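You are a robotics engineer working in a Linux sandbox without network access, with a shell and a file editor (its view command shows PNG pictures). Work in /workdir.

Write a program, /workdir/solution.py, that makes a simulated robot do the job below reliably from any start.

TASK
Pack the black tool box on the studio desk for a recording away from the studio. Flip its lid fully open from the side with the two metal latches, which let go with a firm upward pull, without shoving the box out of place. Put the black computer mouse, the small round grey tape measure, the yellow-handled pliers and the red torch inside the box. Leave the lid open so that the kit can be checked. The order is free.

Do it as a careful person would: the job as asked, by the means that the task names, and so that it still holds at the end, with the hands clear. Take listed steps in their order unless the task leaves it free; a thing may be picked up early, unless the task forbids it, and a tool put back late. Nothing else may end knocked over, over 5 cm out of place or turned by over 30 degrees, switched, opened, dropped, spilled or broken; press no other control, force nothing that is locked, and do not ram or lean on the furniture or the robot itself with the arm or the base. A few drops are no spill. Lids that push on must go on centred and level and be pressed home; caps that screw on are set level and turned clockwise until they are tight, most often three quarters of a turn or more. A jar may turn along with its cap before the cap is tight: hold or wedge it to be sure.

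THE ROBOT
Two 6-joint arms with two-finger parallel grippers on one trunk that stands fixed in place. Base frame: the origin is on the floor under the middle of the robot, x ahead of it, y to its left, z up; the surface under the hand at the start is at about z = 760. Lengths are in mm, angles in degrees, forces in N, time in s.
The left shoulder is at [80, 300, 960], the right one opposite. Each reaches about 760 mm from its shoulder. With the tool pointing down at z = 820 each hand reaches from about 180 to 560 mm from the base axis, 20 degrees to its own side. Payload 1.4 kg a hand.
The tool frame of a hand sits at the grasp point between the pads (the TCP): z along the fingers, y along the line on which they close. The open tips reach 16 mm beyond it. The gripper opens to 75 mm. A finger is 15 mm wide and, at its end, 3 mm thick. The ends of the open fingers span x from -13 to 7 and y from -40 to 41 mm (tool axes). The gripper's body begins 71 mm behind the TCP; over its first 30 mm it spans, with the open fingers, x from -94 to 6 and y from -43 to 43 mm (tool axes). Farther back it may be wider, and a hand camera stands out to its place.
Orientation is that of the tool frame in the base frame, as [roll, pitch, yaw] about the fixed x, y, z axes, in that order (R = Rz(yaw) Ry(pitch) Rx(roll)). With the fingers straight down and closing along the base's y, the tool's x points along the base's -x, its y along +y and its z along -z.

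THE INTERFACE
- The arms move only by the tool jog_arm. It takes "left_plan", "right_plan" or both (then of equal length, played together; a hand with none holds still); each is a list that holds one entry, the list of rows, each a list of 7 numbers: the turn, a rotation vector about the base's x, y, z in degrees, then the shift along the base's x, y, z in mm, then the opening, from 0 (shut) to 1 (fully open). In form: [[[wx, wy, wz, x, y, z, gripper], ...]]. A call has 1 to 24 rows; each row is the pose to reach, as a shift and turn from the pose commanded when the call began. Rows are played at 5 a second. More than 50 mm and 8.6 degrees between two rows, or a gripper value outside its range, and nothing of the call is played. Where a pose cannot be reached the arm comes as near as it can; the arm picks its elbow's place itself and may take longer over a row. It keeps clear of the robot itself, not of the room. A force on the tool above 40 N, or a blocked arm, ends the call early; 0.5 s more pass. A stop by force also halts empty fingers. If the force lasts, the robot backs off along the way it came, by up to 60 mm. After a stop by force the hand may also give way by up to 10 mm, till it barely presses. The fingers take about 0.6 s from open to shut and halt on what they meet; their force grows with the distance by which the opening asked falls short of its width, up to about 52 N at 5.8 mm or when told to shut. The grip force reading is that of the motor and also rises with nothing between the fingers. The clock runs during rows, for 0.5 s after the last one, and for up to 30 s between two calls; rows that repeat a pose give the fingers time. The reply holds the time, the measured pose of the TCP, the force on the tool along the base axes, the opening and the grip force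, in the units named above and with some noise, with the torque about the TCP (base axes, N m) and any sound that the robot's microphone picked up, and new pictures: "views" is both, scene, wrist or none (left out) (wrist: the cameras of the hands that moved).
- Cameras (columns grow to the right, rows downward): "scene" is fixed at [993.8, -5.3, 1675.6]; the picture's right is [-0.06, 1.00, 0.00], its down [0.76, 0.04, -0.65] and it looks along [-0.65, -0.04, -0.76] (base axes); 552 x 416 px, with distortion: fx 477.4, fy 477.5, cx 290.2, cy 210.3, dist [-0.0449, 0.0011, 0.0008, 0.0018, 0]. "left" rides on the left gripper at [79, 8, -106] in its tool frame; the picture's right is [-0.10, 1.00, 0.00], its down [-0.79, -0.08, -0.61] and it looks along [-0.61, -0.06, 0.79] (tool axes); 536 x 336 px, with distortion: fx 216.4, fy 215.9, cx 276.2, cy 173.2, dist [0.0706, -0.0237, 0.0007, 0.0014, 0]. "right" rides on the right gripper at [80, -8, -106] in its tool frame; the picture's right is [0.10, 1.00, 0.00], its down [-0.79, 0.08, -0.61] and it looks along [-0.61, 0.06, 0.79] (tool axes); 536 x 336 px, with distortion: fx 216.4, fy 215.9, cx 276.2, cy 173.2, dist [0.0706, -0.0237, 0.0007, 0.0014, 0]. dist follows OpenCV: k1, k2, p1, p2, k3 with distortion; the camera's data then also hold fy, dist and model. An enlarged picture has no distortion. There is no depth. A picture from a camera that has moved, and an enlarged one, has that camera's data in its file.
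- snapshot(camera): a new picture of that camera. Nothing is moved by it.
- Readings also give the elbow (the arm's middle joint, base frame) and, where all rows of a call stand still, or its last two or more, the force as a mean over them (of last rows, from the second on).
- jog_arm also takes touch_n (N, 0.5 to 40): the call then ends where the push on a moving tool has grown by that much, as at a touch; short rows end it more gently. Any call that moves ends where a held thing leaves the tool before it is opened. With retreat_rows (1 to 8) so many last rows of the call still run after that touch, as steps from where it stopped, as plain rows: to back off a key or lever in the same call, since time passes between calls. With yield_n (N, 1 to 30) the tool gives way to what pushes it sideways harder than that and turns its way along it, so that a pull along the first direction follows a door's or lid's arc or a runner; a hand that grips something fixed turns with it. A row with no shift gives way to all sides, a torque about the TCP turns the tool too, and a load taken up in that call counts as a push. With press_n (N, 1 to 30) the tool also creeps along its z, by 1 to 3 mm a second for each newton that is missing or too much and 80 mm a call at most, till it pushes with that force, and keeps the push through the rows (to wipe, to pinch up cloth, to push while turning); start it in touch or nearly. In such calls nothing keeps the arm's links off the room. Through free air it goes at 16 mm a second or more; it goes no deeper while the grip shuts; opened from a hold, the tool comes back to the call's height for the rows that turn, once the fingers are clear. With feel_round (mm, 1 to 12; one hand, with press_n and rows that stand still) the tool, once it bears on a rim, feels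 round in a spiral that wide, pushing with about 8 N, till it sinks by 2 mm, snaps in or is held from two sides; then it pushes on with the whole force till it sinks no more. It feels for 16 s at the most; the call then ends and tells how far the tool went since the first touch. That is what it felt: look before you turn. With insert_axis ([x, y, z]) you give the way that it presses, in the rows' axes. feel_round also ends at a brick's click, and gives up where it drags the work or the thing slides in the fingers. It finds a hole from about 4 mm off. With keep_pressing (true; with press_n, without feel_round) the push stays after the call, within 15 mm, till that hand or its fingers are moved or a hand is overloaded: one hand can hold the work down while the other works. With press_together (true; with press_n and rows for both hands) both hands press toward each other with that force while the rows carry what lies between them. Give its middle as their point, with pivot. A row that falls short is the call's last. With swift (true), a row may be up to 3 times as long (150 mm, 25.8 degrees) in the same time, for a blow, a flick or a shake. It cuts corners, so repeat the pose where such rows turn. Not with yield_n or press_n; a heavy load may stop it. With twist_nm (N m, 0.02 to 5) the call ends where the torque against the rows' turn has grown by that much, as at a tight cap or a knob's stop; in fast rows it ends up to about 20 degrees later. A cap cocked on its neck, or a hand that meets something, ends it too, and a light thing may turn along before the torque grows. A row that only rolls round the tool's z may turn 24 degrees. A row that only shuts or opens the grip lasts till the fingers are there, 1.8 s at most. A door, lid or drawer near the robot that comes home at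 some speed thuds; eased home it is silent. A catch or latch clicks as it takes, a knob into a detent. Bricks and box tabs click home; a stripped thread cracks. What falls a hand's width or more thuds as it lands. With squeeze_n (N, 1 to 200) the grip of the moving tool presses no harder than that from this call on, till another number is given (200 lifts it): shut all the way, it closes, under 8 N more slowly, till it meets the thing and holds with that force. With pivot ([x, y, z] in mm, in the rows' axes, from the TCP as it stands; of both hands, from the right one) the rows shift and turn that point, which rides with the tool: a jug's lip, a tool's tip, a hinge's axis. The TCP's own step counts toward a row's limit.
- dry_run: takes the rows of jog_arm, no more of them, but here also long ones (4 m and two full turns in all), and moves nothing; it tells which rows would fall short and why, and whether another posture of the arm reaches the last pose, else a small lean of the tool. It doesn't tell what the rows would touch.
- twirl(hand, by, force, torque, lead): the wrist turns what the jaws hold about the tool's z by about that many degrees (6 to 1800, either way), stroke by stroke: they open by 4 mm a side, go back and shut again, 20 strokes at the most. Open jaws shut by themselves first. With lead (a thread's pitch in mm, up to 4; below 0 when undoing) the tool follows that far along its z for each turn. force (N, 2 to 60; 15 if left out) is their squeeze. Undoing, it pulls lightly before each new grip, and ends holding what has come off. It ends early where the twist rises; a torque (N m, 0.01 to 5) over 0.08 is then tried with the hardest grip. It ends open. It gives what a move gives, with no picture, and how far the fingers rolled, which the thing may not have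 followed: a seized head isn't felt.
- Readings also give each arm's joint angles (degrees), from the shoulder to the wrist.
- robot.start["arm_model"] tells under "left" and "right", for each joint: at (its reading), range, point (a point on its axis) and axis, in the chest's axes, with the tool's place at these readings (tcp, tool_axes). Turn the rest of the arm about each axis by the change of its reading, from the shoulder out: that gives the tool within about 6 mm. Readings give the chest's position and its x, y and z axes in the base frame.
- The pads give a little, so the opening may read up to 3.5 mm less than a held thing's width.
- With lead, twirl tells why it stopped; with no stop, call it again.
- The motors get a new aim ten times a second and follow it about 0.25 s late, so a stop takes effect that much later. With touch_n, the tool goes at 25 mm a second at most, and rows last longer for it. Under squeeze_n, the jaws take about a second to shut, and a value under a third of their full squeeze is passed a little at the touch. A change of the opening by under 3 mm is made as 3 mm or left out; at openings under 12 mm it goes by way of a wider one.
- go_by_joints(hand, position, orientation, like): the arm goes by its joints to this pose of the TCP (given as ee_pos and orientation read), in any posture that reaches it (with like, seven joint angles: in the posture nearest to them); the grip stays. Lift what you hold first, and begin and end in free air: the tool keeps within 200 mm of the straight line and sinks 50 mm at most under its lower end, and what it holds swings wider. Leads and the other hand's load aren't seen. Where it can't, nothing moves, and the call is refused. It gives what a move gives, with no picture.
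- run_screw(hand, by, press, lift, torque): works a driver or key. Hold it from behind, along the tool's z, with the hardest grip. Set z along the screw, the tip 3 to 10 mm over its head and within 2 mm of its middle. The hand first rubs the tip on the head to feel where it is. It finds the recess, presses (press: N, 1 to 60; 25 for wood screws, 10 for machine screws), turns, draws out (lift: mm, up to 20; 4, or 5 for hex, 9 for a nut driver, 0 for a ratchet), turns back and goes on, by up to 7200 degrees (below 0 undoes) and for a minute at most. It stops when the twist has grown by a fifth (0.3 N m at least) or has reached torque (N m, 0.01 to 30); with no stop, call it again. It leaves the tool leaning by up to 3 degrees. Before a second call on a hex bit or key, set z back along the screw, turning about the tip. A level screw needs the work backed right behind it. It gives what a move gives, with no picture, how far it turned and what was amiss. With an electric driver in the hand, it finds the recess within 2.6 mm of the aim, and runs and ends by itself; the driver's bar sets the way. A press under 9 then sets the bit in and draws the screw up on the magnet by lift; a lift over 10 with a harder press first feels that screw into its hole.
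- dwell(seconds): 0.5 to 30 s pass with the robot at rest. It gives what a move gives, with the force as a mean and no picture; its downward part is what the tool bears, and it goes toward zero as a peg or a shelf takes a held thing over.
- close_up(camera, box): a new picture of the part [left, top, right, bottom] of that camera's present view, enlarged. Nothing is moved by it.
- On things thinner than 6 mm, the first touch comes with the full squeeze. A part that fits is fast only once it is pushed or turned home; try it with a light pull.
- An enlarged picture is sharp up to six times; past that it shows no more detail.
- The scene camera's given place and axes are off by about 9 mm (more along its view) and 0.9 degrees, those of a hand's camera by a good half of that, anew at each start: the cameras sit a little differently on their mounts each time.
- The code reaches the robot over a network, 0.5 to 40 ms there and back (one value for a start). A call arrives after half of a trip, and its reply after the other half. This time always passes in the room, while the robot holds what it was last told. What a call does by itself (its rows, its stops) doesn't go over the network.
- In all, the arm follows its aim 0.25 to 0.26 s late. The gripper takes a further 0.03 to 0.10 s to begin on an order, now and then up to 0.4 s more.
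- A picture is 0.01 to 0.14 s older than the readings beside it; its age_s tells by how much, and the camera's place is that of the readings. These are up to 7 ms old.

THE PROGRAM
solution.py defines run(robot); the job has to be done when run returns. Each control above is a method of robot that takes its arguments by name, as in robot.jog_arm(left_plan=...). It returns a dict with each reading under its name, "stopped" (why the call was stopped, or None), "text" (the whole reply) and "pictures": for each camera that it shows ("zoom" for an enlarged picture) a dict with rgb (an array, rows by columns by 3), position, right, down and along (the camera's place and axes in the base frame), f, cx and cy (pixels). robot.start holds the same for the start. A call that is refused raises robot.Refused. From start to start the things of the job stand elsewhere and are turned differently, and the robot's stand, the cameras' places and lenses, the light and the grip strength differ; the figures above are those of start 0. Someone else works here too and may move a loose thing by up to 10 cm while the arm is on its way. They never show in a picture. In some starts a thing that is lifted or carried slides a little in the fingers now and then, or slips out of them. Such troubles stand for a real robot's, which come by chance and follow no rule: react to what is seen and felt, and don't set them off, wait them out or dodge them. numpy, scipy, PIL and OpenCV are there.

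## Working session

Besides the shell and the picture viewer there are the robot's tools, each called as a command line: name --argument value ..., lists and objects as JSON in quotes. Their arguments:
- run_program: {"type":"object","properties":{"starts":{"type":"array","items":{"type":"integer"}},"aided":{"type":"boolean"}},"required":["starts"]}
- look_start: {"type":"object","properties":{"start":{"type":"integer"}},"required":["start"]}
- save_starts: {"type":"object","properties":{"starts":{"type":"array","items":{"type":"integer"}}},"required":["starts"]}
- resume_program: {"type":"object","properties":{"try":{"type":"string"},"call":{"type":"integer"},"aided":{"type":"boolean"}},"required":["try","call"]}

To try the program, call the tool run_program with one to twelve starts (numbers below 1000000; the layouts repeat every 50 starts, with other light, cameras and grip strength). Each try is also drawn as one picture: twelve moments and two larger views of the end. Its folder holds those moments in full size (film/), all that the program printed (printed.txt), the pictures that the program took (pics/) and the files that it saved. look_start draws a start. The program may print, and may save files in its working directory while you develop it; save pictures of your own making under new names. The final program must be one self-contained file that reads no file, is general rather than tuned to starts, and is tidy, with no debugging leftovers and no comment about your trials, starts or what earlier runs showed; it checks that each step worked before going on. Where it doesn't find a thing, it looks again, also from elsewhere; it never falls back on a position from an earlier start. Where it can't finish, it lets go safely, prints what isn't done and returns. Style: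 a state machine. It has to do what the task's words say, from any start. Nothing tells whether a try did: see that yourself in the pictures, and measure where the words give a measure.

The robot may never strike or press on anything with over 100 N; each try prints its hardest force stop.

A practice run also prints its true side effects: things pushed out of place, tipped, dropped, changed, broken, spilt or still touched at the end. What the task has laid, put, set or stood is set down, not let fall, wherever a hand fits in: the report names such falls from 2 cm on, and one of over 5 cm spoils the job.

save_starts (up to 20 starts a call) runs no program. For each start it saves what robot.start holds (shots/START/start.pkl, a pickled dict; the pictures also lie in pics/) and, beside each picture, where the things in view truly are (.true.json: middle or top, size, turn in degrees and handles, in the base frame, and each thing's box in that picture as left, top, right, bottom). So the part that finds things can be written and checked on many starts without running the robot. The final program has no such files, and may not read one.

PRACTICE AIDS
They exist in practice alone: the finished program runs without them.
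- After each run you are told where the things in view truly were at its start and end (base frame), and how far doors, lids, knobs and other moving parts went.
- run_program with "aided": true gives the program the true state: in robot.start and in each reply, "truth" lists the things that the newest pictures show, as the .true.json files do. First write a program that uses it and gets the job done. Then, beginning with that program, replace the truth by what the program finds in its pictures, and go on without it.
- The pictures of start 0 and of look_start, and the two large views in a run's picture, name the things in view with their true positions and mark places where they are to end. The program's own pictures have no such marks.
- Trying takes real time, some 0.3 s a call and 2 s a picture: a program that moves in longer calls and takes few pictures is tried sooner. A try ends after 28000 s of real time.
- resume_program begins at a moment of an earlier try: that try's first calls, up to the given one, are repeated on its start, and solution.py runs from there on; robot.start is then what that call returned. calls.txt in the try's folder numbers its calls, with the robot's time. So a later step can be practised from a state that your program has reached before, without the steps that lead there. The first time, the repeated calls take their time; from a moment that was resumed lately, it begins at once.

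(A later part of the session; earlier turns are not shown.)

```bash
cd /workdir/dev; cat p6_job.py | head -520
```

```text
# ----------------------------------------------------------------- the job

SURVEY = np.array([[-25, 30, 70, 75, 40, 75], [-40, 10, 95, 65, 35, 110], [-35, -5, 110, 80, 35, 100],
                   [50, 20, 70, 80, -5, 60], [30, 30, 35, 80, 30, 100], [40, -40, 115, 65, 10, 40],
                   [-20, -40, 95, 75, 20, -75], [45, 5, 105, 45, -35, -95], [55, 10, 95, 60, -40, -110],
                   [30, 30, 65, 75, -30, -65]], float)
PARK = np.array([-30, -10, 90, 75, 0, 0], float)
FIXED = [DESK_TOP, CHEST, MAST]
UNSEEN = Solid([700, 0, DESK], [520, 900, 215])
BOX_WEIGHT, LID_WEIGHT, MOST_FALL = 17.0, 6.0, 48.0
LID_TRIES, LID_ROUNDS, THING_TRIES, PATIENCE = 12, 14, 10, 40
FAINT, HOPELESS = 0.2, -70.0


def own(side, q):
    """A posture of the right arm, mirrored for the left one."""
    return q * np.array([-SIDES[side], 1, 1, 1, -SIDES[side], -SIDES[side]])


class Job:
    """The state machine: each state is a method that returns the name of the next one."""

    def __init__(self, robot):
        self.robot = robot
        self.arms = {side: Arm(robot, side) for side in SIDES}
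        self.arms["right"].other, self.arms["left"].other = self.arms.values()
        self.things = [Thing(forms) for forms in FORMS]
        self.views, self.bystanders, self.brink, self.box, self.home, self.reach = [], [], None, None, None, None
        self.thing, self.move = None, None
        self.latched, self.tries, self.rounds, self.failures, self.returns = True, 0, 0, 0, 0

    # -- helpers

    def room(self, but=None):
        """What stands still, without the box."""
        return FIXED + self.bystanders + [solid for thing in self.things if thing is not but and not thing.held
                                          for solid in thing.solids()]

    def around(self, arm):
        """Everything that an arm keeps clear of on its way."""
        return self.room() + self.box.solids() + arm.other.solids(margin=15)

    def on_desk(self, places):
        return self.brink.distance(frames(places)[0]) > 0

    def go(self, arm, q, margin=35.0):
        if not arm.travel(q, self.around(arm), margin):
            raise Failed("the %s arm met something on its way" % arm.side)

    def park(self, arm):
        self.go(arm, own(arm.side, PARK))

    # -- looking round

    def survey(self):
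        """Take pictures all round, calibrate the arms by them, and find the box, the things and what stands near."""
        high, first = FIXED + [UNSEEN], not self.views
        for arm in self.arms.values() if first else ():
            self.views.append(View(arm.side, self.robot.start))
            tcp = arm.pose[0]
            arm.straight(np.append(tcp[:2], max(tcp[2], DESK + 235)), step=30)
            arm.travel(own(arm.side, PARK), high)
        for arm in self.arms.values():
            for q in SURVEY if first else SURVEY[RANDOM.permutation(len(SURVEY))[:5]] + RANDOM.uniform(-9, 9, (5, 6)) * (1, 0, 0, 0, 1, 1):
                arm.travel(own(arm.side, q), high + arm.other.solids(), 20)
                self.views.append(arm.look())
            arm.travel(own(arm.side, PARK), high + arm.other.solids(), 20)
        matches = calibrate(self.views, {side: arm.calibration for side, arm in self.arms.items()})
        for arm in self.arms.values():
            arm.goal = arm.q
        place, score = BOX_LOOK.locate(self.views, (330, -250), (760, 350), tries=3)[0]
        note("matches", matches, "box", place, round(score, 2))  #D
        if matches < 150 or score < 0.45:
            raise Failed("the box is not clearly seen")
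        self.box, self.brink, self.bystanders = Box(place), desk_brink(self.views), [seen_chest(self.views)]
        note("brink", self.brink.centre[0] + 500, rotvec(self.brink.axes)[2], "chest", self.bystanders[0].centre[0] + 122, rotvec(self.bystanders[0].axes)[2])  #D
        for thing in self.things:
            thing.place, score = thing.kind.look.locate(self.views, *REGION, self.box.solids(), allowed=self.on_desk)[0]
            thing.seen = score > thing.kind.sure + 0.12
            note(thing.kind.name, thing.place, round(score, 2), offset(self, thing))  #D
        for look, count, height, radius in ((BOTTLE_LOOK, 1, 215, 36), (CUP_LOOK, 2, 95, 45)):
            for place, score in look.locate(self.views, (300, -650), (740, 600), self.box.solids() + self.bystanders, tries=16)[:count]:
                if score > 0.33:
                    self.bystanders.append(Solid([*place[:2], DESK], (0, 0, height - 0.6 * radius), radius=radius))
                    note("bystander", height, place[:2], round(score, 2), level=2)  #D
        return "find_latches"

    def find_latches(self):
        """Look the box's long sides in the face till it is clear which has the latches and which the hinges."""
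        boxes, views = [Box(self.box.place + (0, 0, yaw)) for yaw in (0, 180)], []
        for _ in range(3):
            for box in boxes:
                points, facing = pose_of(box.frame, grid((-130, 130), [-108], [135]))[0], -box.frame[1][:, 1]
                if facing[0] < 0.5:
                    views.append(self.look_at(self.arms.values(), points, 300, box.body(), views, facing))
            scores = [box.fittings(self.views) + box.fittings(views) for box in boxes]
            note("fittings", boxes[0].place, *[box.fittings(v) for v in (self.views, views) for box in boxes])  #D
            if np.ptp(scores) > 0.3:
                break
        self.box = boxes[np.argmax(scores)]
        self.home = self.box.place.copy()
        return "choose"

    def look_at(self, arms, points, distance, screens, earlier, facing=UP):
        """A picture of some points on a face, by the arm that sees them best and from another side than `earlier` views."""
        def score(q):
            tcp, axes, _ = forward(arm.side, q)
            eye = tcp + apply(axes, CAMERA)
            x, y, z = np.moveaxis(unit(points - eye[:, None]) @ axes, -1, 0)
            down, across, ray = abs(np.degrees(np.arctan2(-x, z)) - 17), abs(np.degrees(np.arcsin(y))), unit(middle - eye)
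            value = -(2 * np.maximum(down - 11, 0) + 2 * np.maximum(across - 33, 0) + 0.3 * (down + across)).mean(1)
            value -= 0.1 * abs(np.linalg.norm(middle - eye, axis=1) - distance) + 60 * np.maximum(ray @ facing + 0.75, 0)
            value -= 0.04 * np.linalg.norm((q - arm.goal) * Q_WEIGHT, axis=1) + 60 * sum(s.hides(eye, middle) for s in screens)
            value -= sum(60 * np.maximum(0.5 - np.linalg.norm(ray - unit(middle - view.position), axis=1), 0) for view in earlier)
            return value + 2 * room_and_gap(arm.side, q, arm.balls, solids, 40)

        plans, middle = [], points.mean(0)
        for arm in arms:
            arm.opening, solids = OPEN, self.around(arm)
            plans.append((*search(score, Q_LOW + 12, Q_HIGH - 12, 4000, 7), arm))
        q, _, arm = max(plans, key=lambda plan: plan[1])
        self.go(arm, q)
        return arm.look()

    def find_box(self):
        """Look at the box and correct its place and its lid's angle."""
        box, views = self.box, []
        corners = grid((-190, 190), (-95, 95), [125])
        points = np.vstack([pose_of(frame, corners)[0] for frame in (box.frame, box.frame, box.lid_frame(box.angle))])
        screens = [box.block(box.lid_frame(box.angle), (0, 0, 150), (260, 140, 30))] if box.is_open else []
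        for reach, least in ((45, 0.3), (120, 0.28), (120, 0.24)):
            for arm in self.arms.values():
                views.append(self.look_at([arm], points, 450, screens, views))
            fits = [box.fit(views, reach, (0, 4)), (None, 0) if self.latched else box.fit(views, reach, (80, 108))]
            (_, rival), (state, score) = sorted(fits, key=lambda fit: fit[1])
            note("box fit", state[:3] - box.place, state[3], score, rival)  #D
            if score > max(least, rival + 0.06) and np.linalg.norm(state[:2] - box.place[:2]) < 0.8 * reach:
                unmoved = box.is_open and np.linalg.norm(state[:2] - box.place[:2]) < 15
                box.place, box.angle = (state[:3] + box.place) / 2 if unmoved else state[:3], state[3]
                self.home = self.home if self.tries else box.place.copy()
                return
        raise Failed("the box is not where it was")

    def spot(self, thing, centre, reach, in_box):
        """Look at an area from two sides, then more closely at its likeliest spot.

        Returns by how much the best find there passes for the thing, and its form and place.
        """
        def allowed(places):
            free = gap(frames(places, level + 17)[0][:, None], 0, [MAST] + taken) > 6
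            return (self.box.contains(places) == in_box) & self.on_desk(places) & (free | (in_box and thing.packed))

        level, aim, views = DESK + in_box * Box.FLOOR, centre, []
        taken = [solid for other in self.things if other.seen and other is not thing for solid in other.solids()]
        screens = self.box.solids() + self.bystanders
        for _ in range(4):
            points = np.append(aim, level + 20) + grid((-1, 1), (-1, 1), [0]) * (reach / 2 if len(views) < 2 else 30)
            views.append(self.look_at(self.arms.values(), points, 280, self.box.solids(), views))
            if len(views) > 1:
                finds = [(score - kind.sure - thing.doubt(place), kind, place) for kind in thing.forms
                         for place, score in kind.look.locate(views, centre - reach, centre + reach, screens, level, 20, allowed)]
                margin, kind, place = max(finds, key=lambda find: find[0])
                note("  spot", len(views), in_box, kind.name, place - thing.place, margin + kind.sure, truth(self, thing, place))  #D
                if margin > 0.08 * (len(views) == 2) or margin + kind.sure < FAINT:
                    break
                aim = place[:2]
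        return margin, kind, place

    def seek(self, thing, areas):
        """Search areas (centre, reach, in the box, handicap), the likeliest first, and take the best find; False if none will do."""
        finds = []
        for centre, reach, in_box, handicap in areas:
            margin, kind, place = self.spot(thing, centre, reach, in_box)
            finds.append((margin - handicap, kind, place, in_box))
            if margin - handicap > 0.1 * (len(finds) > 1):
                break
        margin, kind, place, in_box = max(finds, key=lambda find: find[0])
        thing.seen = margin + thing.doubt(place) > 0
        if thing.seen:
            thing.kind, thing.place, thing.packed = kind, place, in_box
        return thing.seen

    def find(self):
        """Look for a thing round its last place, then all over the desk, and in the box if it may have fallen in."""
        thing, last = self.thing, self.thing.place[:2]
        wide = sorted(grid((310, 580), (-400, -60, 280)), key=lambda centre: np.linalg.norm(centre - last))
        areas = [(last, 150, False, 0)] + [(centre, 180, False, 0) for centre in wide]
        if self.box.is_open and thing.lifted:
            over = self.box.contains(thing.place)
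            areas.insert(0 if over else len(areas), (self.box.place[:2], 200, True, 0 if over else 0.1))
        if not self.seek(thing, areas):
            thing.tries += 3
            print("The %s is not to be seen." % thing.kind.name)
        return "choose"

    # -- the lid

    def come_to_bar(self, lift):
        arm = self.arms[lift.side]
        arm.opening = 50.0
        self.go(arm, lift.posture(0, 30))
        arm.settle()
        return arm

    def take_bar(self, arm, lift, firmly=False):
        """Grip the carry bar with the fingertips down on the lid, and note how the hand then lies in the box's frame.

        A firm press seats it deep between the pads for a hard pull, but would latch a free lid again.
        """
        arm.grip(50, 200)
        arm.weight = 0.0
        for arm.opening, back in ((50.0, 8), (29.0, 0)):
            arm.straight(*lift.poses(1.5, back), step=3 + back / 2)
        arm.weight, arm.opening = -7.0 if firmly else -2.5, 0.0
        for arm.squeeze, rows in ((2, 5), (200 if firmly else 18, 3)):
            arm.play([arm.goal] * rows)
        self.check_bar(arm)
        if arm.adrift:
            raise Failed("the hand was stopped at the carry bar")
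        origin, axes = self.box.frame
        self.box.place[:2] += (arm.miss @ axes[:, 1]) * axes[:2, 1]
        lift.held = (arm.pose[0] - self.box.frame[0]) @ axes, axes.T @ arm.pose[1]
        note("bar", arm.side, arm.width, "miss", arm.miss @ self.box.frame[1], level=2)  #D

    def check_bar(self, arm):
        if not 14 < arm.width < 30:
            raise Failed("the carry bar is not in the hand")

    def leave_bar(self, arm, lift, angle):
        arm.grip(50)
        arm.weight, arm.trim = 0.0, np.zeros(6)
        arm.straight(*lift.poses(angle, 30))

    def move_bar(self, arm, lift, height):
        """Bring the bar over the box's own place, with the box hanging by `height` or sliding on the desk.

        False if it comes up too easily for the whole box to hang from it.
        """
        tcp, axes = pose_of(Box(self.home).frame, *lift.held)
        arm.weight, arm.trim = BOX_WEIGHT * (height > 0), np.zeros(6)
        aim = inverse(arm.side, tcp + (height or 2) * UP, axes, nearest=True)
        arm.follow(joint_line(arm.q, aim), 8)
        for _ in range(8):
            miss = arm.miss * (1, 1, height > 0)
            note("  move_bar", height, arm.miss @ self.box.frame[1], arm.width, level=3)  #D
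            self.check_bar(arm)
            if miss[2] > 12:
                return False
            if np.linalg.norm(miss) < (4 if height else 7) or max(abs(arm.trim)) > 9:
                break
            trim = arm.trim + swung(arm.side, aim, -0.7 * miss) - aim
            arm.trim = trim * min(1, 10 / max(abs(trim)))
            arm.play([aim] * 2)
        self.box.place = self.home + np.append((arm.pose[0] - tcp)[:2], rotvec(arm.pose[1] @ axes.T)[2])
        return True

    def lower_bar(self, arm, lift):
        """Let the bar down in a grip that it can turn in, never drawing the lid shut, and tell from the hand where the box stands."""
        self.check_bar(arm)
        arm.weight, arm.trim, arm.squeeze = LID_WEIGHT, np.zeros(6), 14
        arm.play([arm.q] * 2)
        back = self.box.frame[1][:, 1]
        self.box.place[:2] += max((arm.pose[0] - lift.holding(lift.angle_at(arm.pose[0]))[0]) @ back, 0) * back[:2]
        arm.weight = LID_WEIGHT / 2
        arm.follow(joint_line(arm.q, inverse(arm.side, *lift.holding(1.5), nearest=True)), 8)
        arm.play([arm.goal] * 3)
        self.check_bar(arm)
        self.box.place[:2] += arm.miss[:2]

    def set_back(self, arm, lift):
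        """Where the box has shifted, draw it back to its own place by the bar; by a free lid only from far off."""
        if np.linalg.norm((self.box.place - self.home) * (1, 1, 2)) > (12 if self.latched else 28):
            arm.squeeze = 200 if self.latched else 18
            arm.play([arm.q] * 2)
            self.move_bar(arm, lift, 0)
            arm.trim = np.zeros(6)
            arm.play([arm.q] * 2)

    def lid_comes(self, arm, lift):
        """In a light grip, lead the lid along its arc with a pull too weak for the whole box; True if it follows."""
        arm.squeeze, arm.trim, angles = 18, np.zeros(6), [0.0]
        for arm.weight in (7, 8.5) + (9.5,) * 6:
            lead = angles[-1] + 4.5
            arm.play([lift.rolled(*lift.holding(lead), 0, -1.5 * lead)] * 5)
            self.check_bar(arm)
            angles.append(lift.angle_at(arm.pose[0]))
            note("  pull", arm.weight, "angle", round(angles[-1], 1), arm.width, level=2)  #D
            if angles[-1] > min(angles[1] + 5.5, 14):
                return True
            if len(angles) > 4 and angles[-1] < angles[-3] + 1:
                break
        return False

    def plan_unlatch(self):
        plans, plane = [], self.box.frame[1][:, 1:]
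        for (side, arm), style in itertools.product(self.arms.items(), (Flick, Knock)):
            lift = max((Lift(self.box, side, angle, self.room(), style.LEAN, BOX_WEIGHT * (style.HANG > 0)) for angle in (18, 8)),
                       key=lambda lift: min(lift.value, 5) + 0.4 * lift.angle)
            if lift.value > -15:
                holder = [solid for tug in ((0, 0), style.TUG) for solid in arm.solids(swung(side, lift.posture(0), plane @ tug), 12)]
                plans.append((lift, style(self.box, arm.other.side, self.room() + holder)))
        if not plans:
            raise Failed("the carry bar is out of reach")
        return max(plans, key=lambda plan: min(plan[0].value, 0) + plan[0].value + plan[1].value)

    def jolt(self, arm, lift, blow, level):
        """Both hands' brisk rows; they end with the box on the desk and the striking hand clear."""
        def tugged(back, up, roll):
            return arm.order(swung(arm.side, lift.rolled(tcp, axes, roll, 0), self.box.frame[1] @ (0, back, up)))

        helper, (tugs, strokes) = arm.other, blow.LEVELS[level]
        if blow.HANG and not self.move_bar(arm, lift, blow.HANG):
            return
        height = blow.HANG and arm.pose[0][2] - DESK - lift.held[0][2]
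        helper.follow(joint_line(helper.goal, blow.posture(blow.START, height=height)), 10)
        helper.settle()
        watch(self, "ready", height, arm.miss @ self.box.frame[1], helper.miss @ self.box.frame[1], level=2)  #D
        self.check_bar(arm)
        tcp, axes, _ = forward(arm.side, arm.goal)
        rows = [tugged(*tug) for tug in tugs]
        arm.weight, arm.trim = LID_WEIGHT, np.zeros(6)
        rows += [tugged(*tug) for tug in blow.EASE]
        jog({arm: rows, helper: [helper.order(blow.posture(shift, height=height)) for shift in strokes]}, swift=True)
        watch(self, "blow", level, "width", arm.width)  #D
        helper.follow(joint_line(helper.goal, blow.posture(blow.CLEAR)), 20)

    def unlatch(self):
        """One hand pulls the carry bar up firmly. Where that only lifts the box, the other one jolts it as well."""
        lift, blow = self.plan_unlatch()
        note("lift", lift.side, lift.angle, lift.choice, round(lift.value), type(blow).__name__, blow.choice, round(blow.value))  #D
        helper = self.arms[blow.side]
        self.park(helper.other)
        helper.opening = 0.0
        self.go(helper, blow.posture(blow.CLEAR), 25)
        arm = self.come_to_bar(lift)
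        while True:
            if self.tries:
                self.take_bar(arm, lift)
                self.latched = not self.lid_comes(arm, lift)
                self.lower_bar(arm, lift)
                watch(self, "tested", self.latched, self.box.place - self.home, level=2)  #D
                self.set_back(arm, lift)
            if not self.latched or self.tries > LID_TRIES:
                break
            self.take_bar(arm, lift, firmly=True)
            self.tries += 1
            if self.tries > 1:
                self.jolt(arm, lift, blow, int(self.tries % 3 != 2))
            else:
                self.move_bar(arm, lift, 10)
                watch(self, "pulled", arm.miss @ self.box.frame[1], level=2)  #D
            self.lower_bar(arm, lift)
            if arm.adrift:
                raise Failed("the hands were stopped short")
        self.leave_bar(arm, lift, 0)
        watch(self, "set back", self.box.place - self.home, "latched", self.latched)  #D
        self.find_box()
        return "choose"

    def plan_lid(self):
        room = self.room()
        plans = [(Lift(self.box, side, 103, room + arm.other.solids(own(arm.other.side, PARK))), None) for side, arm in self.arms.items()]
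        for angle in (20, 14, 9):
            if max(lift.value for lift, _ in plans) > 6:
                break
            for side, arm in self.arms.items():
                lift = Lift(self.box, side, angle, room)
                if lift.value > -10:
                    holder = arm.solids(lift.posture(0)) + arm.solids(lift.posture(angle))
                    push = Push(self.box, arm.other.side, angle, room, holder)
                    lift.value = min(lift.value, push.value + 6)
                    plans.append((lift, push))
        return max(plans, key=lambda plan: plan[0].value)

    def swing_lid(self, arm, lift, start, end):
        angles, twist = np.linspace(start, end, int((end - start) / 3.5) + 2)[1:], -0.25 * self.box.frame[1][:, 0]
        jog({arm: [arm.order(lift.posture(angle), self.box.lid_load(angle), twist) for angle in angles]})

    def open_lid(self):
        """Raise the lid by its bar; where that hand cannot take it all the way, the other one pushes it over."""
        lift, push = self.plan_lid()
        note("lift", lift.side, lift.angle, lift.choice, round(lift.value), push and (push.choice, round(push.value)))  #D
        helper = self.arms[lift.side].other
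        self.park(helper)
        if push:
            self.park(helper.other)
            helper.opening = 0.0
            self.go(helper, push.posture(push.first, 70))
            helper.settle()
        arm = self.come_to_bar(lift)
        self.take_bar(arm, lift)
        self.latched = not self.lid_comes(arm, lift)
        if self.latched:
            self.lower_bar(arm, lift)
            raise Failed("the lid does not come up")
        self.swing_lid(arm, lift, min(lift.angle, 9), lift.angle)
        self.check_bar(arm)
        watch(self, "lifted", arm.width, arm.miss @ self.box.frame[1])  #D
        if push:
            helper.straight(*push.poses(push.first), step=10)
            helper.weight = LID_WEIGHT / 3
            helper.play(push.posture(np.linspace(push.first, push.wedge, 4)))
            watch(self, "under", helper.miss @ self.box.frame[1])  #D
        self.leave_bar(arm, lift, lift.angle)
        self.box.angle = lift.angle if push else Box.WIDE_OPEN
        self.park(arm)
        watch(self, "left")  #D
        if push:
            helper.play(push.posture(np.arange(push.wedge, push.LAST, 2.5)))
            watch(self, "pushed", helper.miss @ self.box.frame[1])  #D
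            helper.weight = 0.0
            helper.straight(helper.pose[0] - 25 * self.box.frame[1][:, 1])
            helper.opening = OPEN
            self.box.angle = Box.WIDE_OPEN
            self.park(helper)
        self.find_box()
        watch(self, "end")  #D
        if not self.box.is_open:
            raise Failed("the lid did not stay open")
        return "choose"

    # -- the things

    def plan_move(self, thing):
        """The next move for a thing: into the box, or first to a spot from which that goes better.

        Also its worth, and by how much that falls short of the worth of the thing's best way into the box.
        """
        opened, room = Box(self.box.place, Box.WIDE_OPEN), self.room(thing)
        self.reach = self.reach or {side: Reach(opened, side, FIXED + self.bystanders) for side in SIDES}
        packed = [solid for other in self.things if other.packed and other is not thing for solid in other.solids()]

        def packings(anywhere):
            return [Packing(thing, side, room, opened, self.reach[side], packed, anywhere) for side in SIDES]

        plans = [(packing.value, packing) for packing in packings(False)]
        best = direct = max(value for value, _ in plans)
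        for packing, side in itertools.product(packings(True) if direct < 8 else (), SIDES):
            best = max(best, packing.value)
            if packing.value > direct + 8:
                staging = Staging(thing, side, room + opened.solids(), self.brink, packing)
                plans.append((packing.value + min(staging.value - 10, 0) - 8, staging))
                if not self.box.is_open and staging.value < 10:
                    staging = Staging(thing, side, room + self.box.solids(), self.brink, packing, early=True)
                    plans.append((packing.value + min(staging.value - 10, 0) - 11, staging))
        value, move = max(plans, key=lambda plan: plan[0])
        return move, value, best - value

    def choose_for_lid(self):
        """Free the lid, with the box back in its own place, before it is raised."""
        self.rounds += 1
        if self.rounds > LID_ROUNDS or self.latched and self.tries > LID_TRIES:
            return "finish"
        astray = np.linalg.norm(self.box.place[:2] - self.home[:2]) > 35 and self.rounds < LID_ROUNDS / 2
        return "unlatch" if self.latched or astray else "open_lid"

    def choose(self):
        """Pick the next step. A thing that is better taken while the lid is shut is moved aside first."""
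        left = [thing for thing in self.things if not thing.packed and thing.tries < THING_TRIES]
        if not self.box.is_open:
            left = [thing for thing in left if not thing.waits]
            if not left:
                return self.choose_for_lid()
        if not left:
            return "finish"
        thing = self.thing = min(left, key=lambda thing: thing.tries)
        if not thing.seen:
            return "find"
        self.move, value, loss = self.plan_move(thing)
        note(thing.kind.name, type(self.move).__name__, self.move.side, self.move.choice, value, "loss", loss, "fall", self.move.choice is not None and self.move.target(self.move.choice)[2], level=2 - self.box.is_open - self.move.early)  #D
        if not self.box.is_open and not self.move.early:
            thing.waits = True
        elif value > -8 or value > HOPELESS and loss < 16 + 12 * thing.tries:
            return "pick"
        elif value < HOPELESS and thing.kind.spare:
            thing.kind, frame = thing.kind.spare
            thing.lay(*pose_of(thing.frame, *frame))
        else:
            thing.tries, thing.seen = thing.tries + 1, value > HOPELESS
        return "choose"

    def lies_there(self, arm, thing, trust):
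        """Look at a thing from over it; False if it is seen not to lie there.

        Its place is corrected across the line of sight only, since one picture tells little along it.
        """
        look, views = thing.kind.look, [arm.look()]
        if not views[0].shows(thing.frame[0][None] + 20 * UP, self.box.solids())[0]:
            note("  hover hidden")  #D
            return True
        place, score = look.adjust(views, thing.place)
        other, rival = look.locate(views, place[:2] - 110, place[:2] + 110, self.box.solids(), DESK, 12, self.on_desk)[0]
        note("  hover", place - thing.place, score, "rival", other - place, rival, truth(self, thing, place))  #D
        sure, doubt = thing.kind.sure, thing.doubt(place)
        elsewhere = np.linalg.norm(other[:2] - place[:2]) > 8 and rival > max(score + 0.08, sure + 0.08) + 3 * doubt
        if elsewhere or score < sure - 0.12 - 2 * doubt:
            return False
        shift, ray = place - thing.place, unit(thing.frame[0] + 20 * UP - views[0].position) * (1, 1, 0)
        thing.place = thing.place + np.interp(score - sure, (-0.06, 0.1), (0, trust)) * (shift - (shift @ ray) * ray)
        return True

    def pick(self):
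        """Come down over the thing in two steps, each time making sure that it still lies there, and take it."""
        move, thing = self.move, self.thing
        kind, arm, hover = move.kind, self.arms[move.side], move.choice[4]
        self.park(arm.other)
        arm.opening = OPEN
        self.go(arm, inverse(arm.side, *backed(*move.hold(), hover), nearest=True))
        arm.settle(3)
        thing.seen, thing.tries = False, thing.tries + 0.5
        there = self.lies_there(arm, thing, 1.0)
        if there:
            arm.straight(*backed(*move.hold(), move.CLOSE), step=15)
            arm.settle()
            there = self.lies_there(arm, thing, 0.5)
        if not there or joint_room(arm.side, inverse(arm.side, *move.hold())) < -3:
            thing.missed += [] if there else [thing.place]
            arm.straight(*backed(*move.hold(), hover), step=15)
```

```bash
cd /workdir/dev; sed -n 520,660p p6_job.py
```

```text
            arm.straight(*backed(*move.hold(), hover), step=15)
            return "find"
        thing.tries += 0.5
        arm.grip(kind.opening)
        done = arm.straight(*move.hold(), step=8)
        arm.weight = -kind.press
        done = done and arm.play([arm.goal] * 2)
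        note("  down", arm.miss @ arm.pose[1], "dz", arm.miss[2], arm.goal[2])  #D
        if not done or np.linalg.norm(arm.miss) > 12:
            raise Failed("the fingers met something over the " + kind.name)
        arm.opening, arm.squeeze = 0.0, kind.squeeze
        arm.play([arm.goal] * 7)
        note("  grip", arm.width, arm.miss @ arm.pose[1])  #D
        if not kind.fits(arm.width):
            thing.missed.append(thing.place)
            raise Failed("the %s is not in the hand" % kind.name)
        arm.weight, arm.load = kind.weight, np.c_[move.load(move.choice), kind.balls[:, 3]]
        thing.held, thing.lifted, self.returns = True, True, 0
        if not self.carry(arm, backed(*move.hold(), hover), 10, 15, 12):
            raise Failed("the %s does not come up" % kind.name)
        note("  up", arm.width, truth(self, thing), level=2)  #D
        return "put"

    def carry(self, arm, pose, step, slack=12.0, tolerance=2.5):
        """A straight move with the thing in the hand; False if something holds it up by more than `slack`."""
        done = arm.straight(*pose, step=step)
        if done and arm.miss[2] < 7:
            arm.settle(tolerance)
        if not self.thing.kind.fits(arm.width):
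            raise Failed("the %s has slipped" % self.thing.kind.name)
        note("  carry", arm.miss, level=2 - (arm.miss[2] > slack))  #D
        return done and arm.miss[2] < slack and np.linalg.norm(arm.miss) < slack + 15

    def let_go(self, arm):
        """Open the fingers a little, and note where that leaves the thing."""
        thing = self.thing
        thing.lay(*pose_of(arm.pose, *relative(self.move.grip(self.move.choice))))
        thing.held = False
        arm.weight, arm.load, arm.opening = 0.0, np.zeros((0, 4)), min(arm.width + 13, OPEN)
        arm.play([arm.goal] * 4)

    def set_down(self, arm, way, slack=45.0):
        """Carry the thing to the last pose of a way, go down it to within `slack` of the first, let go and come back."""
        self.go(arm, inverse(arm.side, *way[-1], nearest=True))
        note("  over", arm.width, truth(self, self.thing))  #D
        if all(self.carry(arm, pose, 12) for pose in way[:1:-1]) and self.carry(arm, way[1], 12, max(slack - 15, 12)):
            if self.carry(arm, backed(*way[0], 0, -3), 6, slack, np.inf):
                note("  set", arm.width, arm.miss, truth(self, self.thing))  #D
                self.let_go(arm)
            arm.straight(*way[1], step=8)
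        arm.straight(*way[-1], step=15)
        note("  left", truth(self, self.thing, self.thing.place))  #D
        if self.thing.held:
            raise Failed("the %s met something" % self.thing.kind.name)

    def put(self):
        """Set the thing down in the box, or on its spot on the desk."""
        move, thing = self.move, self.thing
        tcp, axes, fall = move.target(move.choice)
        slack = np.clip(MOST_FALL + 5 * thing.tries - fall, 10, 45)
        self.set_down(self.arms[move.side], [backed(tcp, axes, *step) for step in move.WAY_OUT], slack)
        thing.tries, thing.packed, thing.waits = thing.tries - 1, isinstance(move, Packing), True
        return "check"

    def check(self):
        """See that the thing lies where it was put. What was let go deep in the box is there unless it clearly shows outside."""
        thing, middle = self.thing, self.box.place[:2]
        further = [(middle, 200, True, 0.04), (middle, 330, False, 0.12)] if thing.packed else []
        self.seek(thing, [(thing.place[:2], 70, thing.packed, 0)] + further)
        return "choose"

    # -- failures and the end

    def lower(self, arm):
        """With no way left to a better spot, lower what the hand holds till it stands, and let go."""
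        for _ in range(30):
            if not arm.straight(forward(arm.side, arm.goal)[0] - 15 * UP) or arm.miss[2] > 12:
                break
        self.let_go(arm)

    def empty(self, arm):
        """Take a held thing back to where it lay, and draw the fingers off whatever they touch."""
        if len(arm.load):
            arm.play([arm.goal] * 3)
            if not self.thing.kind.fits(arm.width):
                note("  slipped at", arm.pose[0], arm.width, truth(self, self.thing, self.thing.place))  #D
                self.let_go(arm)
            elif self.returns == 3:
                self.lower(arm)
            else:
                self.returns += 1
                self.set_down(arm, [backed(*self.move.hold(), back) for back in (0, 22, self.move.choice[4])])
        if arm.opening < OPEN:
            arm.weight, arm.trim, arm.opening = 0.0, np.zeros(6), min(arm.width + 13, OPEN)
            arm.play([arm.q] * 3)
            arm.straight(*backed(*arm.pose, 35))
            arm.opening = OPEN

    def recover(self):
        """After a failed step: empty the hands, and see how the box stands."""
        for arm in self.arms.values():
            self.empty(arm)
        if self.failures > PATIENCE:
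            return "finish"
        if self.home is None:
            return "find_latches" if self.box else "survey"
        self.find_box()
        return "choose"

    def finish(self):
        """Take a last look at the lid, and get the hands clear."""
        if self.failures <= PATIENCE:
            was_open = self.box.is_open
            self.find_box()
            if was_open and not self.box.is_open:
                raise Failed("the lid has fallen")
        for arm in self.arms.values() if self.box else ():
            self.park(arm)
        return "done"

    def report(self):
        undone = ["the %s is not in the box" % thing.kind.name for thing in self.things if not thing.packed]
        undone += [] if self.box and self.box.is_open else ["the lid is not open"]
        print("Not done: %s." % "; ".join(undone) if undone else "The kit is in the box and the lid is open.")


def run(robot):
    job, state = Job(robot), "survey"
    job, state = resumed(job, state)  #D
    while state != "done" and job.failures < PATIENCE + 4:
        checkpoint(job, state)  #D
        try:
            state = getattr(job, state)()
        except (Failed, robot.Refused) as problem:
            print("%s: %s" % (state, problem))
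            job.failures, state = job.failures + 1, "recover"
            if job.failures > DEV_PATIENCE: break  #D
    checkpoint(job, state)  #D
    job.report()
```

```bash
cd /workdir/dev; cat p4_box.py
```

```text
# ----------------------------------------------------------------- the box

class Box:
    """The tool box: its place (x, y, yaw) and its lid's angle."""

    HINGE = np.array([0.0, 106.0, 124.0])
    BAR_HEIGHT, LID_TOP, FLOOR, WIDE_OPEN = 191.0, 177.0, 4.0, 105.0
    INSIDE = np.array([190.0, 94.0])

    def __init__(self, place, angle=0.0):
        self.place, self.angle = np.array(place, float), angle

    @property
    def frame(self):
        return np.append(self.place[:2], DESK), about(2, self.place[2])

    @property
    def is_open(self):
        return self.angle > 98

    def contains(self, places):
        return (abs((places[..., :2] - self.place[:2]) @ self.frame[1][:2, :2]) < self.INSIDE).all(-1)

    def lid_frame(self, angle):
        """The frame in which the lid, at any angle, keeps the coordinates it has when shut."""
        hinge, axes = pose_of(self.frame, self.HINGE, about(0, -np.asarray(angle, float)))
        return hinge - apply(axes, self.HINGE), axes

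    @staticmethod
    def block(frame, centre, half, radius=0.0):
        return Solid(pose_of(frame, centre)[0], np.subtract(half, radius), frame[1], radius)

    def body(self):
        return [self.block(self.frame, (0, 0, 62), (199, 105, 62), 2)]

    def walls(self):
        return [self.block(self.frame, centre, half) for s in (-1, 1)
                for centre, half in (((0, 100 * s, 62), (199, 5, 62)), ((195 * s, 0, 62), (4, 105, 62)))]

    def lid(self, angle):
        return [self.block(self.lid_frame(angle), (0, 0, 150), (199, 105, 27), 10)]

    def bar(self, angle):
        return [self.block(self.lid_frame(angle), (0, 0, 187), (88, 12, 11), 6)]

    def skirt(self, angle):
        return [self.block(self.lid_frame(angle), (0, -102, 150), (199, 3, 27))]

    def lid_load(self, angle):
        """The force at the bar that carries the lid."""
        return 6.0 * np.cos(np.radians(angle + 16)) * self.lid_frame(angle / 2 + 10)[1][:, 2]

    def solids(self):
        return (self.walls() if self.angle > 45 else self.body()) + self.lid(self.angle) + self.bar(self.angle)

    def fittings(self, views):
        """How well the views bear out the latches on the shut box's front and the hinges on its back."""
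        return agreement(FITTING_EDGES, "grey", 0.6, views, *frames(self.place + grid((-3, 0, 3), (-3, 0, 3), [0]))).max()

    def agreement(self, views, states, sigma):
        """How well the views bear out states (x, y, yaw, lid angle) of the box."""
        body = frames(states)
        hinge, axes = pose_of(body, self.HINGE, about(0, -states[:, 3]))
        lid = hinge - apply(axes, self.HINGE), axes
        shapes = (RIM_EDGES, OPEN_LID_EDGES) if states[0, 3] > 45 else (BODY_EDGES, LID_EDGES)
        parts = [agreement(shape, "grey", sigma, views, *frame, margin=300) for shape, frame in zip(shapes, (body, lid))]
        return (np.mean(parts, 0) + np.min(parts, 0)) / 2

    def fit(self, views, reach, angles):
        """The best state within `reach` mm of the present place, and its score; a far one has to be clearly better."""
        spread = np.array([reach, reach, reach / 4])
        bounds = np.append(self.place - spread, angles[0]), np.append(self.place + spread, angles[1])
        states = RANDOM.uniform(*bounds, (reach ** 2, 4))
        states = states[peaks(states * (1, 1, 3, 1), self.agreement(views, states, 3.5), 25, 12)]
        states = np.vstack([states, np.append(self.place, np.clip(self.angle, *angles))])
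        for sigma in (2.5, 1.2, 0.6):
            states, scores = polish(lambda x: self.agreement(views, x, sigma), states, np.multiply(sigma, (4, 4, 1.2, 2)), 5, 30, *bounds)
        best = np.argmax(scores - np.interp(np.linalg.norm(states[:, :2] - self.place[:2], axis=1), (12, 40), (0, 0.09)))
        return climb(lambda x: self.agreement(views, x, 0.6), states[best, None], (1.5, 1.5, 0.4, 0.8), 4, 6, 80, *bounds)


def room_and_gap(side, q, hand, solids, enough=25.0):
    """How comfortable postures are, in mm: the lesser of their joint room and their clearance."""
    value = np.minimum(3 * joint_room(side, q), enough)
    reached = value > 0
    if reached.any():
        value[reached] = np.minimum(value[reached], clearance(side, q[reached], hand, solids))
    return np.where(reached, value, value - 60)


def wrist_levers(side, q, way):
    """The torque in N m on each wrist joint from one newton on the fingertips."""
    tcp, axes, _ = forward(side, np.nan_to_num(q)[..., None, :] + 0.01 * np.eye(7, 6, -1)[[0, 4, 5, 6]])
    tips = (tcp + 16 * axes[..., 2]) @ way
    return np.degrees(tips[..., 1:] - tips[..., :1]) / 10


class Lift:
    """A way for one hand to hold the carry bar and raise the lid to an angle, with a load in N on the wrist.

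    The bar turns in the fingers only late in the swing, where that friction no longer drags the box along.
    """

    LOW, HIGH = (-1, -45, -45, -48, -25), (1, 50, 45, 48, 25)

    def __init__(self, box, side, angle, solids, lean=0.0, load=0.0):
        self.box, self.side, self.angle, self.solids, self.lean, self.load = box, side, angle, solids, lean, load
        self.choice, self.value = search(self.score, self.LOW, self.HIGH, 1500, 5)
        self.held = None

    def poses(self, angle, back=0.0, choices=None):
        flip, tilt, first_lean, last_lean, along = (self.choice if choices is None else choices).T
        lean = first_lean + (last_lean - first_lean) * np.interp(angle, (max(self.angle - 55, 0), self.angle), (0, 1))
        axes = about(0, lean) @ tool_axes(180 * (flip > 0), tilt)
        point = np.multiply.outer(along, (1, 0, 0)) + self.box.BAR_HEIGHT * UP
        back = back + straddle(point, axes, 24, self.box.LID_TOP + 1)
        return pose_of(self.box.lid_frame(angle), point - axes[..., 2] * back[..., None], axes)

    def posture(self, angle, back=0.0, choices=None):
        return inverse(self.side, *self.poses(angle, back, choices))

    def holding(self, angle):
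        """The hand's pose at a lid angle, with the bar as it was last gripped."""
        return pose_of(self.box.lid_frame(angle), *self.held)

    def rolled(self, tcp, axes, most, least):
        """The posture with the hand rolled the way the lid opens, by as much as the joints allow."""
        q = inverse(self.side, tcp, turn(self.box.frame[1][:, 0], -np.linspace(most, least, 25)) @ axes, nearest=True)
        return q[np.minimum(joint_room(self.side, q), 8).argmax()]

    def angle_at(self, tcp):
        """The lid angle at which the hand on the bar would be as high as this."""
        angles = np.arange(56.0)
        return np.interp(tcp[2], self.holding(angles)[0][:, 2], angles)

    def score(self, choices):
        hand, values = hand_balls(45)[12:], []
        steps = [(angle, 0) for angle in np.linspace(0, self.angle, int(self.angle / 20) + 2)] + [(0, 30), (self.angle, 30)]
        for angle, back in steps:
            solids = self.solids + self.box.body() + self.box.lid(angle)
            values.append(room_and_gap(self.side, self.posture(angle, back, choices), hand, solids, 18) + (back > 0) * 6)
        _, tilt, first_lean, last_lean, along = (choices - (0, 0, self.lean, self.lean, 0)).T
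        strain = (tilt / 25) ** 2 + (first_lean / 18) ** 2 + (last_lean / 22) ** 2 + (along / 15) ** 2
        torque = self.load * abs(wrist_levers(self.side, self.posture(0, 0, choices), UP)).max(-1)
        strain += 15 * np.maximum(torque - 1.1, 0) ** 2
        return np.min(values, 0) - strain - ((choices[:, 2] - choices[:, 3]) / 30) ** 2


class Push:
    """A way for the shut fingers of the other hand to get under the raised lid and push it over."""

    LOW, HIGH = (-60, -140, -60, -60, -35, -20, -180), (60, 140, 60, 60, 20, 40, 180)
    LAST = 88.0

    def __init__(self, box, side, wedge, solids, holder):
        self.box, self.side, self.wedge, self.solids, self.holder = box, side, wedge, solids, holder
        self.first = wedge / 2
        self.choice, self.value = search(self.score, self.LOW, self.HIGH, 4000, 7)

    def poses(self, angle, back=0.0, choices=None):
        choices = self.choice if choices is None else choices
        share = ((np.asarray(angle) - self.first) / (self.LAST - self.first))[..., None]
        along, heading, rise = np.moveaxis(choices[..., 0:6:2] * (1 - share) + choices[..., 1:6:2] * share, -1, 0)
        depth = np.interp(angle, (30, 75), (0, 46)) + 0 * along
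        tip = pose_of(self.box.lid_frame(angle), np.stack([along, 0 * along - 68 + depth / 5, 124 + depth], -1))[0]
        axes = tool_axes(self.box.place[2] + 90 + heading, 90 + rise) @ about(2, choices[..., 6])
        return tip - axes[..., 2] * (16 + back), axes

    def posture(self, angle, back=0.0, choices=None):
        return inverse(self.side, *self.poses(angle, back, choices))

    def score(self, choices):
        hand, box, values = hand_balls(0), self.box, []
        fixed = self.solids + box.body()
        for back in (0, 35, 70):
            solids = fixed + self.holder + box.lid(self.wedge) + (box.lid(0) if back == 70 else [])
            values.append(room_and_gap(self.side, self.posture(self.first, back, choices), hand, solids))
        values.append(room_and_gap(self.side, self.posture(self.wedge, 0, choices), hand, fixed + self.holder))
        for angle in np.linspace(self.wedge, self.LAST, 6):
            q = self.posture(angle, 0, choices)
            values.append(room_and_gap(self.side, q, hand[18:], fixed + box.lid(angle)) + 8)
            if angle > 55:
                values.append(room_and_gap(self.side, q, hand[:18], box.skirt(angle)) + 8)
        return np.min(values, 0) - 0.04 * abs(choices[:, 2:4]).sum(1) - 0.01 * abs(choices[:, :2]).sum(1)


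class Blow:
    """A brisk stroke of the shut fingers that jerks the latches open while the other hand has the carry bar.

    The box is lighter than the latches' hold, so a steady pull alone mostly lifts it whole.
    Each level holds the rows of the hand on the bar and those of the striking one, as shifts in mm toward
    the hinge and upward. The former also rolls with the lid, and its EASE rows keep a freed lid from shutting.
    """

    def __init__(self, box, side, solids):
        self.box, self.side, self.solids = box, side, solids
        self.choice, self.value = search(self.score, self.LOW, self.HIGH, 5000, 8)

    def posture(self, shift, choices=None, height=None):
        """The posture with the fingertips shifted from the touch, when the box hangs by `height`."""
        origin, axes = self.box.frame
        frame = origin + (self.HANG if height is None else height) * UP, axes
        q = inverse(self.side, *pose_of(frame, *self.touch(self.choice if choices is None else choices)))
        return swung(self.side, q, axes[:, 1:] @ shift)

    def score(self, choices):
        hand, way = hand_balls(0), [self.posture(shift, choices) for shift in ((0, 0), self.START, *self.PASSES)]
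        values = [room_and_gap(self.side, q, hand[18:], self.box.solids(), 15) for q in way[:2]]
        values += [room_and_gap(self.side, q, hand, self.solids, 15) for q in way]
        rate = np.nan_to_num(np.linalg.norm(way[1] - way[0], axis=-1)) / np.linalg.norm(self.START)
        levers = wrist_levers(self.side, way[0], self.box.frame[1][:, 1:] @ unit(self.START))
        give = 1000 * (levers ** 2 / Arm.STIFFNESS[3:]).sum(-1)
        return np.min(values, 0) - self.strain(choices) - 5 * give - 10 * np.maximum(rate - 0.3, 0)


class Flick(Blow):
    """Upward, under the lip between the two latches, with the box hanging just over the desk."""

    LOW, HIGH = (-20, -75, -15, -180), (20, 75, 30, 180)
    HANG, LEAN, TUG, START, CLEAR = 36.0, 0.0, (15, 90), (-2, -52), (-42, -20)
    PASSES, EASE = ((18, 95), (-42, 75), (-2, -70), CLEAR), [(0, -31, 6)]
    LEVELS = (([(0, -20, 0), (0, -36, 0)], [(18, 93), (-42, 75), (-50, 60)]),
              ([(-22, 50, 0), (-6, -93, 0), (-22, -6, 0)], [(-18, -74), (26, -10), (-16, 129), (-50, 60)]))
    TIP = np.array([(x + t * widen, s * (3 + 6 * t), 16 - 30 * t)
                    for x, widen in ((-8, -18), (-1, -8), (6, 2)) for s in (-1, 1) for t in np.linspace(0, 1.2, 37)])

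    def hook(self, choices):
        """Tool axes, the spot of the fingertips that meets the lip, and how steeply they slope off it there."""
        axes = tool_axes(90 + choices[..., 1], 90 - choices[..., 2]) @ about(2, choices[..., 3])
        x, y, z = np.moveaxis(self.TIP @ np.swapaxes(axes, -1, -2), -1, 0)
        depth = y.max(-1, keepdims=True) - y
        low, top, high = ((z - 8 * np.maximum(depth - d, 0)).max(-1) for d in (2.5, 4.5, 5.5))
        return axes, np.stack([x[..., ::37].mean(-1), y.max(-1), top], -1), np.degrees(np.arctan2(high - low, 3))

    def touch(self, choices):
        axes, spot, _ = self.hook(choices)
        return np.multiply.outer(choices[..., 0], (1, 0, 0)) + (0, -103, 126) - spot, axes

    def strain(self, choices):
        return (choices[:, 0] / 8) ** 2 + 0.4 * np.maximum(self.hook(choices)[2] - 15, 0)


class Knock(Blow):
    """Level, on the wall under the hinge: for latches that face away, out of the arms' reach."""

    LOW, HIGH = (-120, -60, -10, -180), (120, 60, 60, 180)
    HANG, LEAN, TUG, START, CLEAR = 0.0, -8.0, (90, 80), (75, 0), (75, 0)
    PASSES, EASE = ((-50, 0),), [(-20, 0, 14), (0, 5, 10)]
    LEVELS = (([(40, -65, 0), (105, 65, 0)], [(88, 0), (-58, 12), (30, 0), CLEAR]),
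              ([(30, 25, 13), (88, 135, 9)], [(84, 0), (-63, 20), (40, -5), CLEAR]))

    def touch(self, choices):
        axes = tool_axes(choices[..., 1] - 90, 90 - choices[..., 2]) @ about(2, choices[..., 3])
        return np.multiply.outer(choices[..., 0], (1, 0, 0)) + (0, 104, 118) - 16 * axes[..., 2], axes

    def strain(self, choices):
        return 6 + (choices[:, 0] / 30) ** 2 + (choices[:, 1] / 25) ** 2 + ((choices[:, 2] - 10) / 15) ** 2
```

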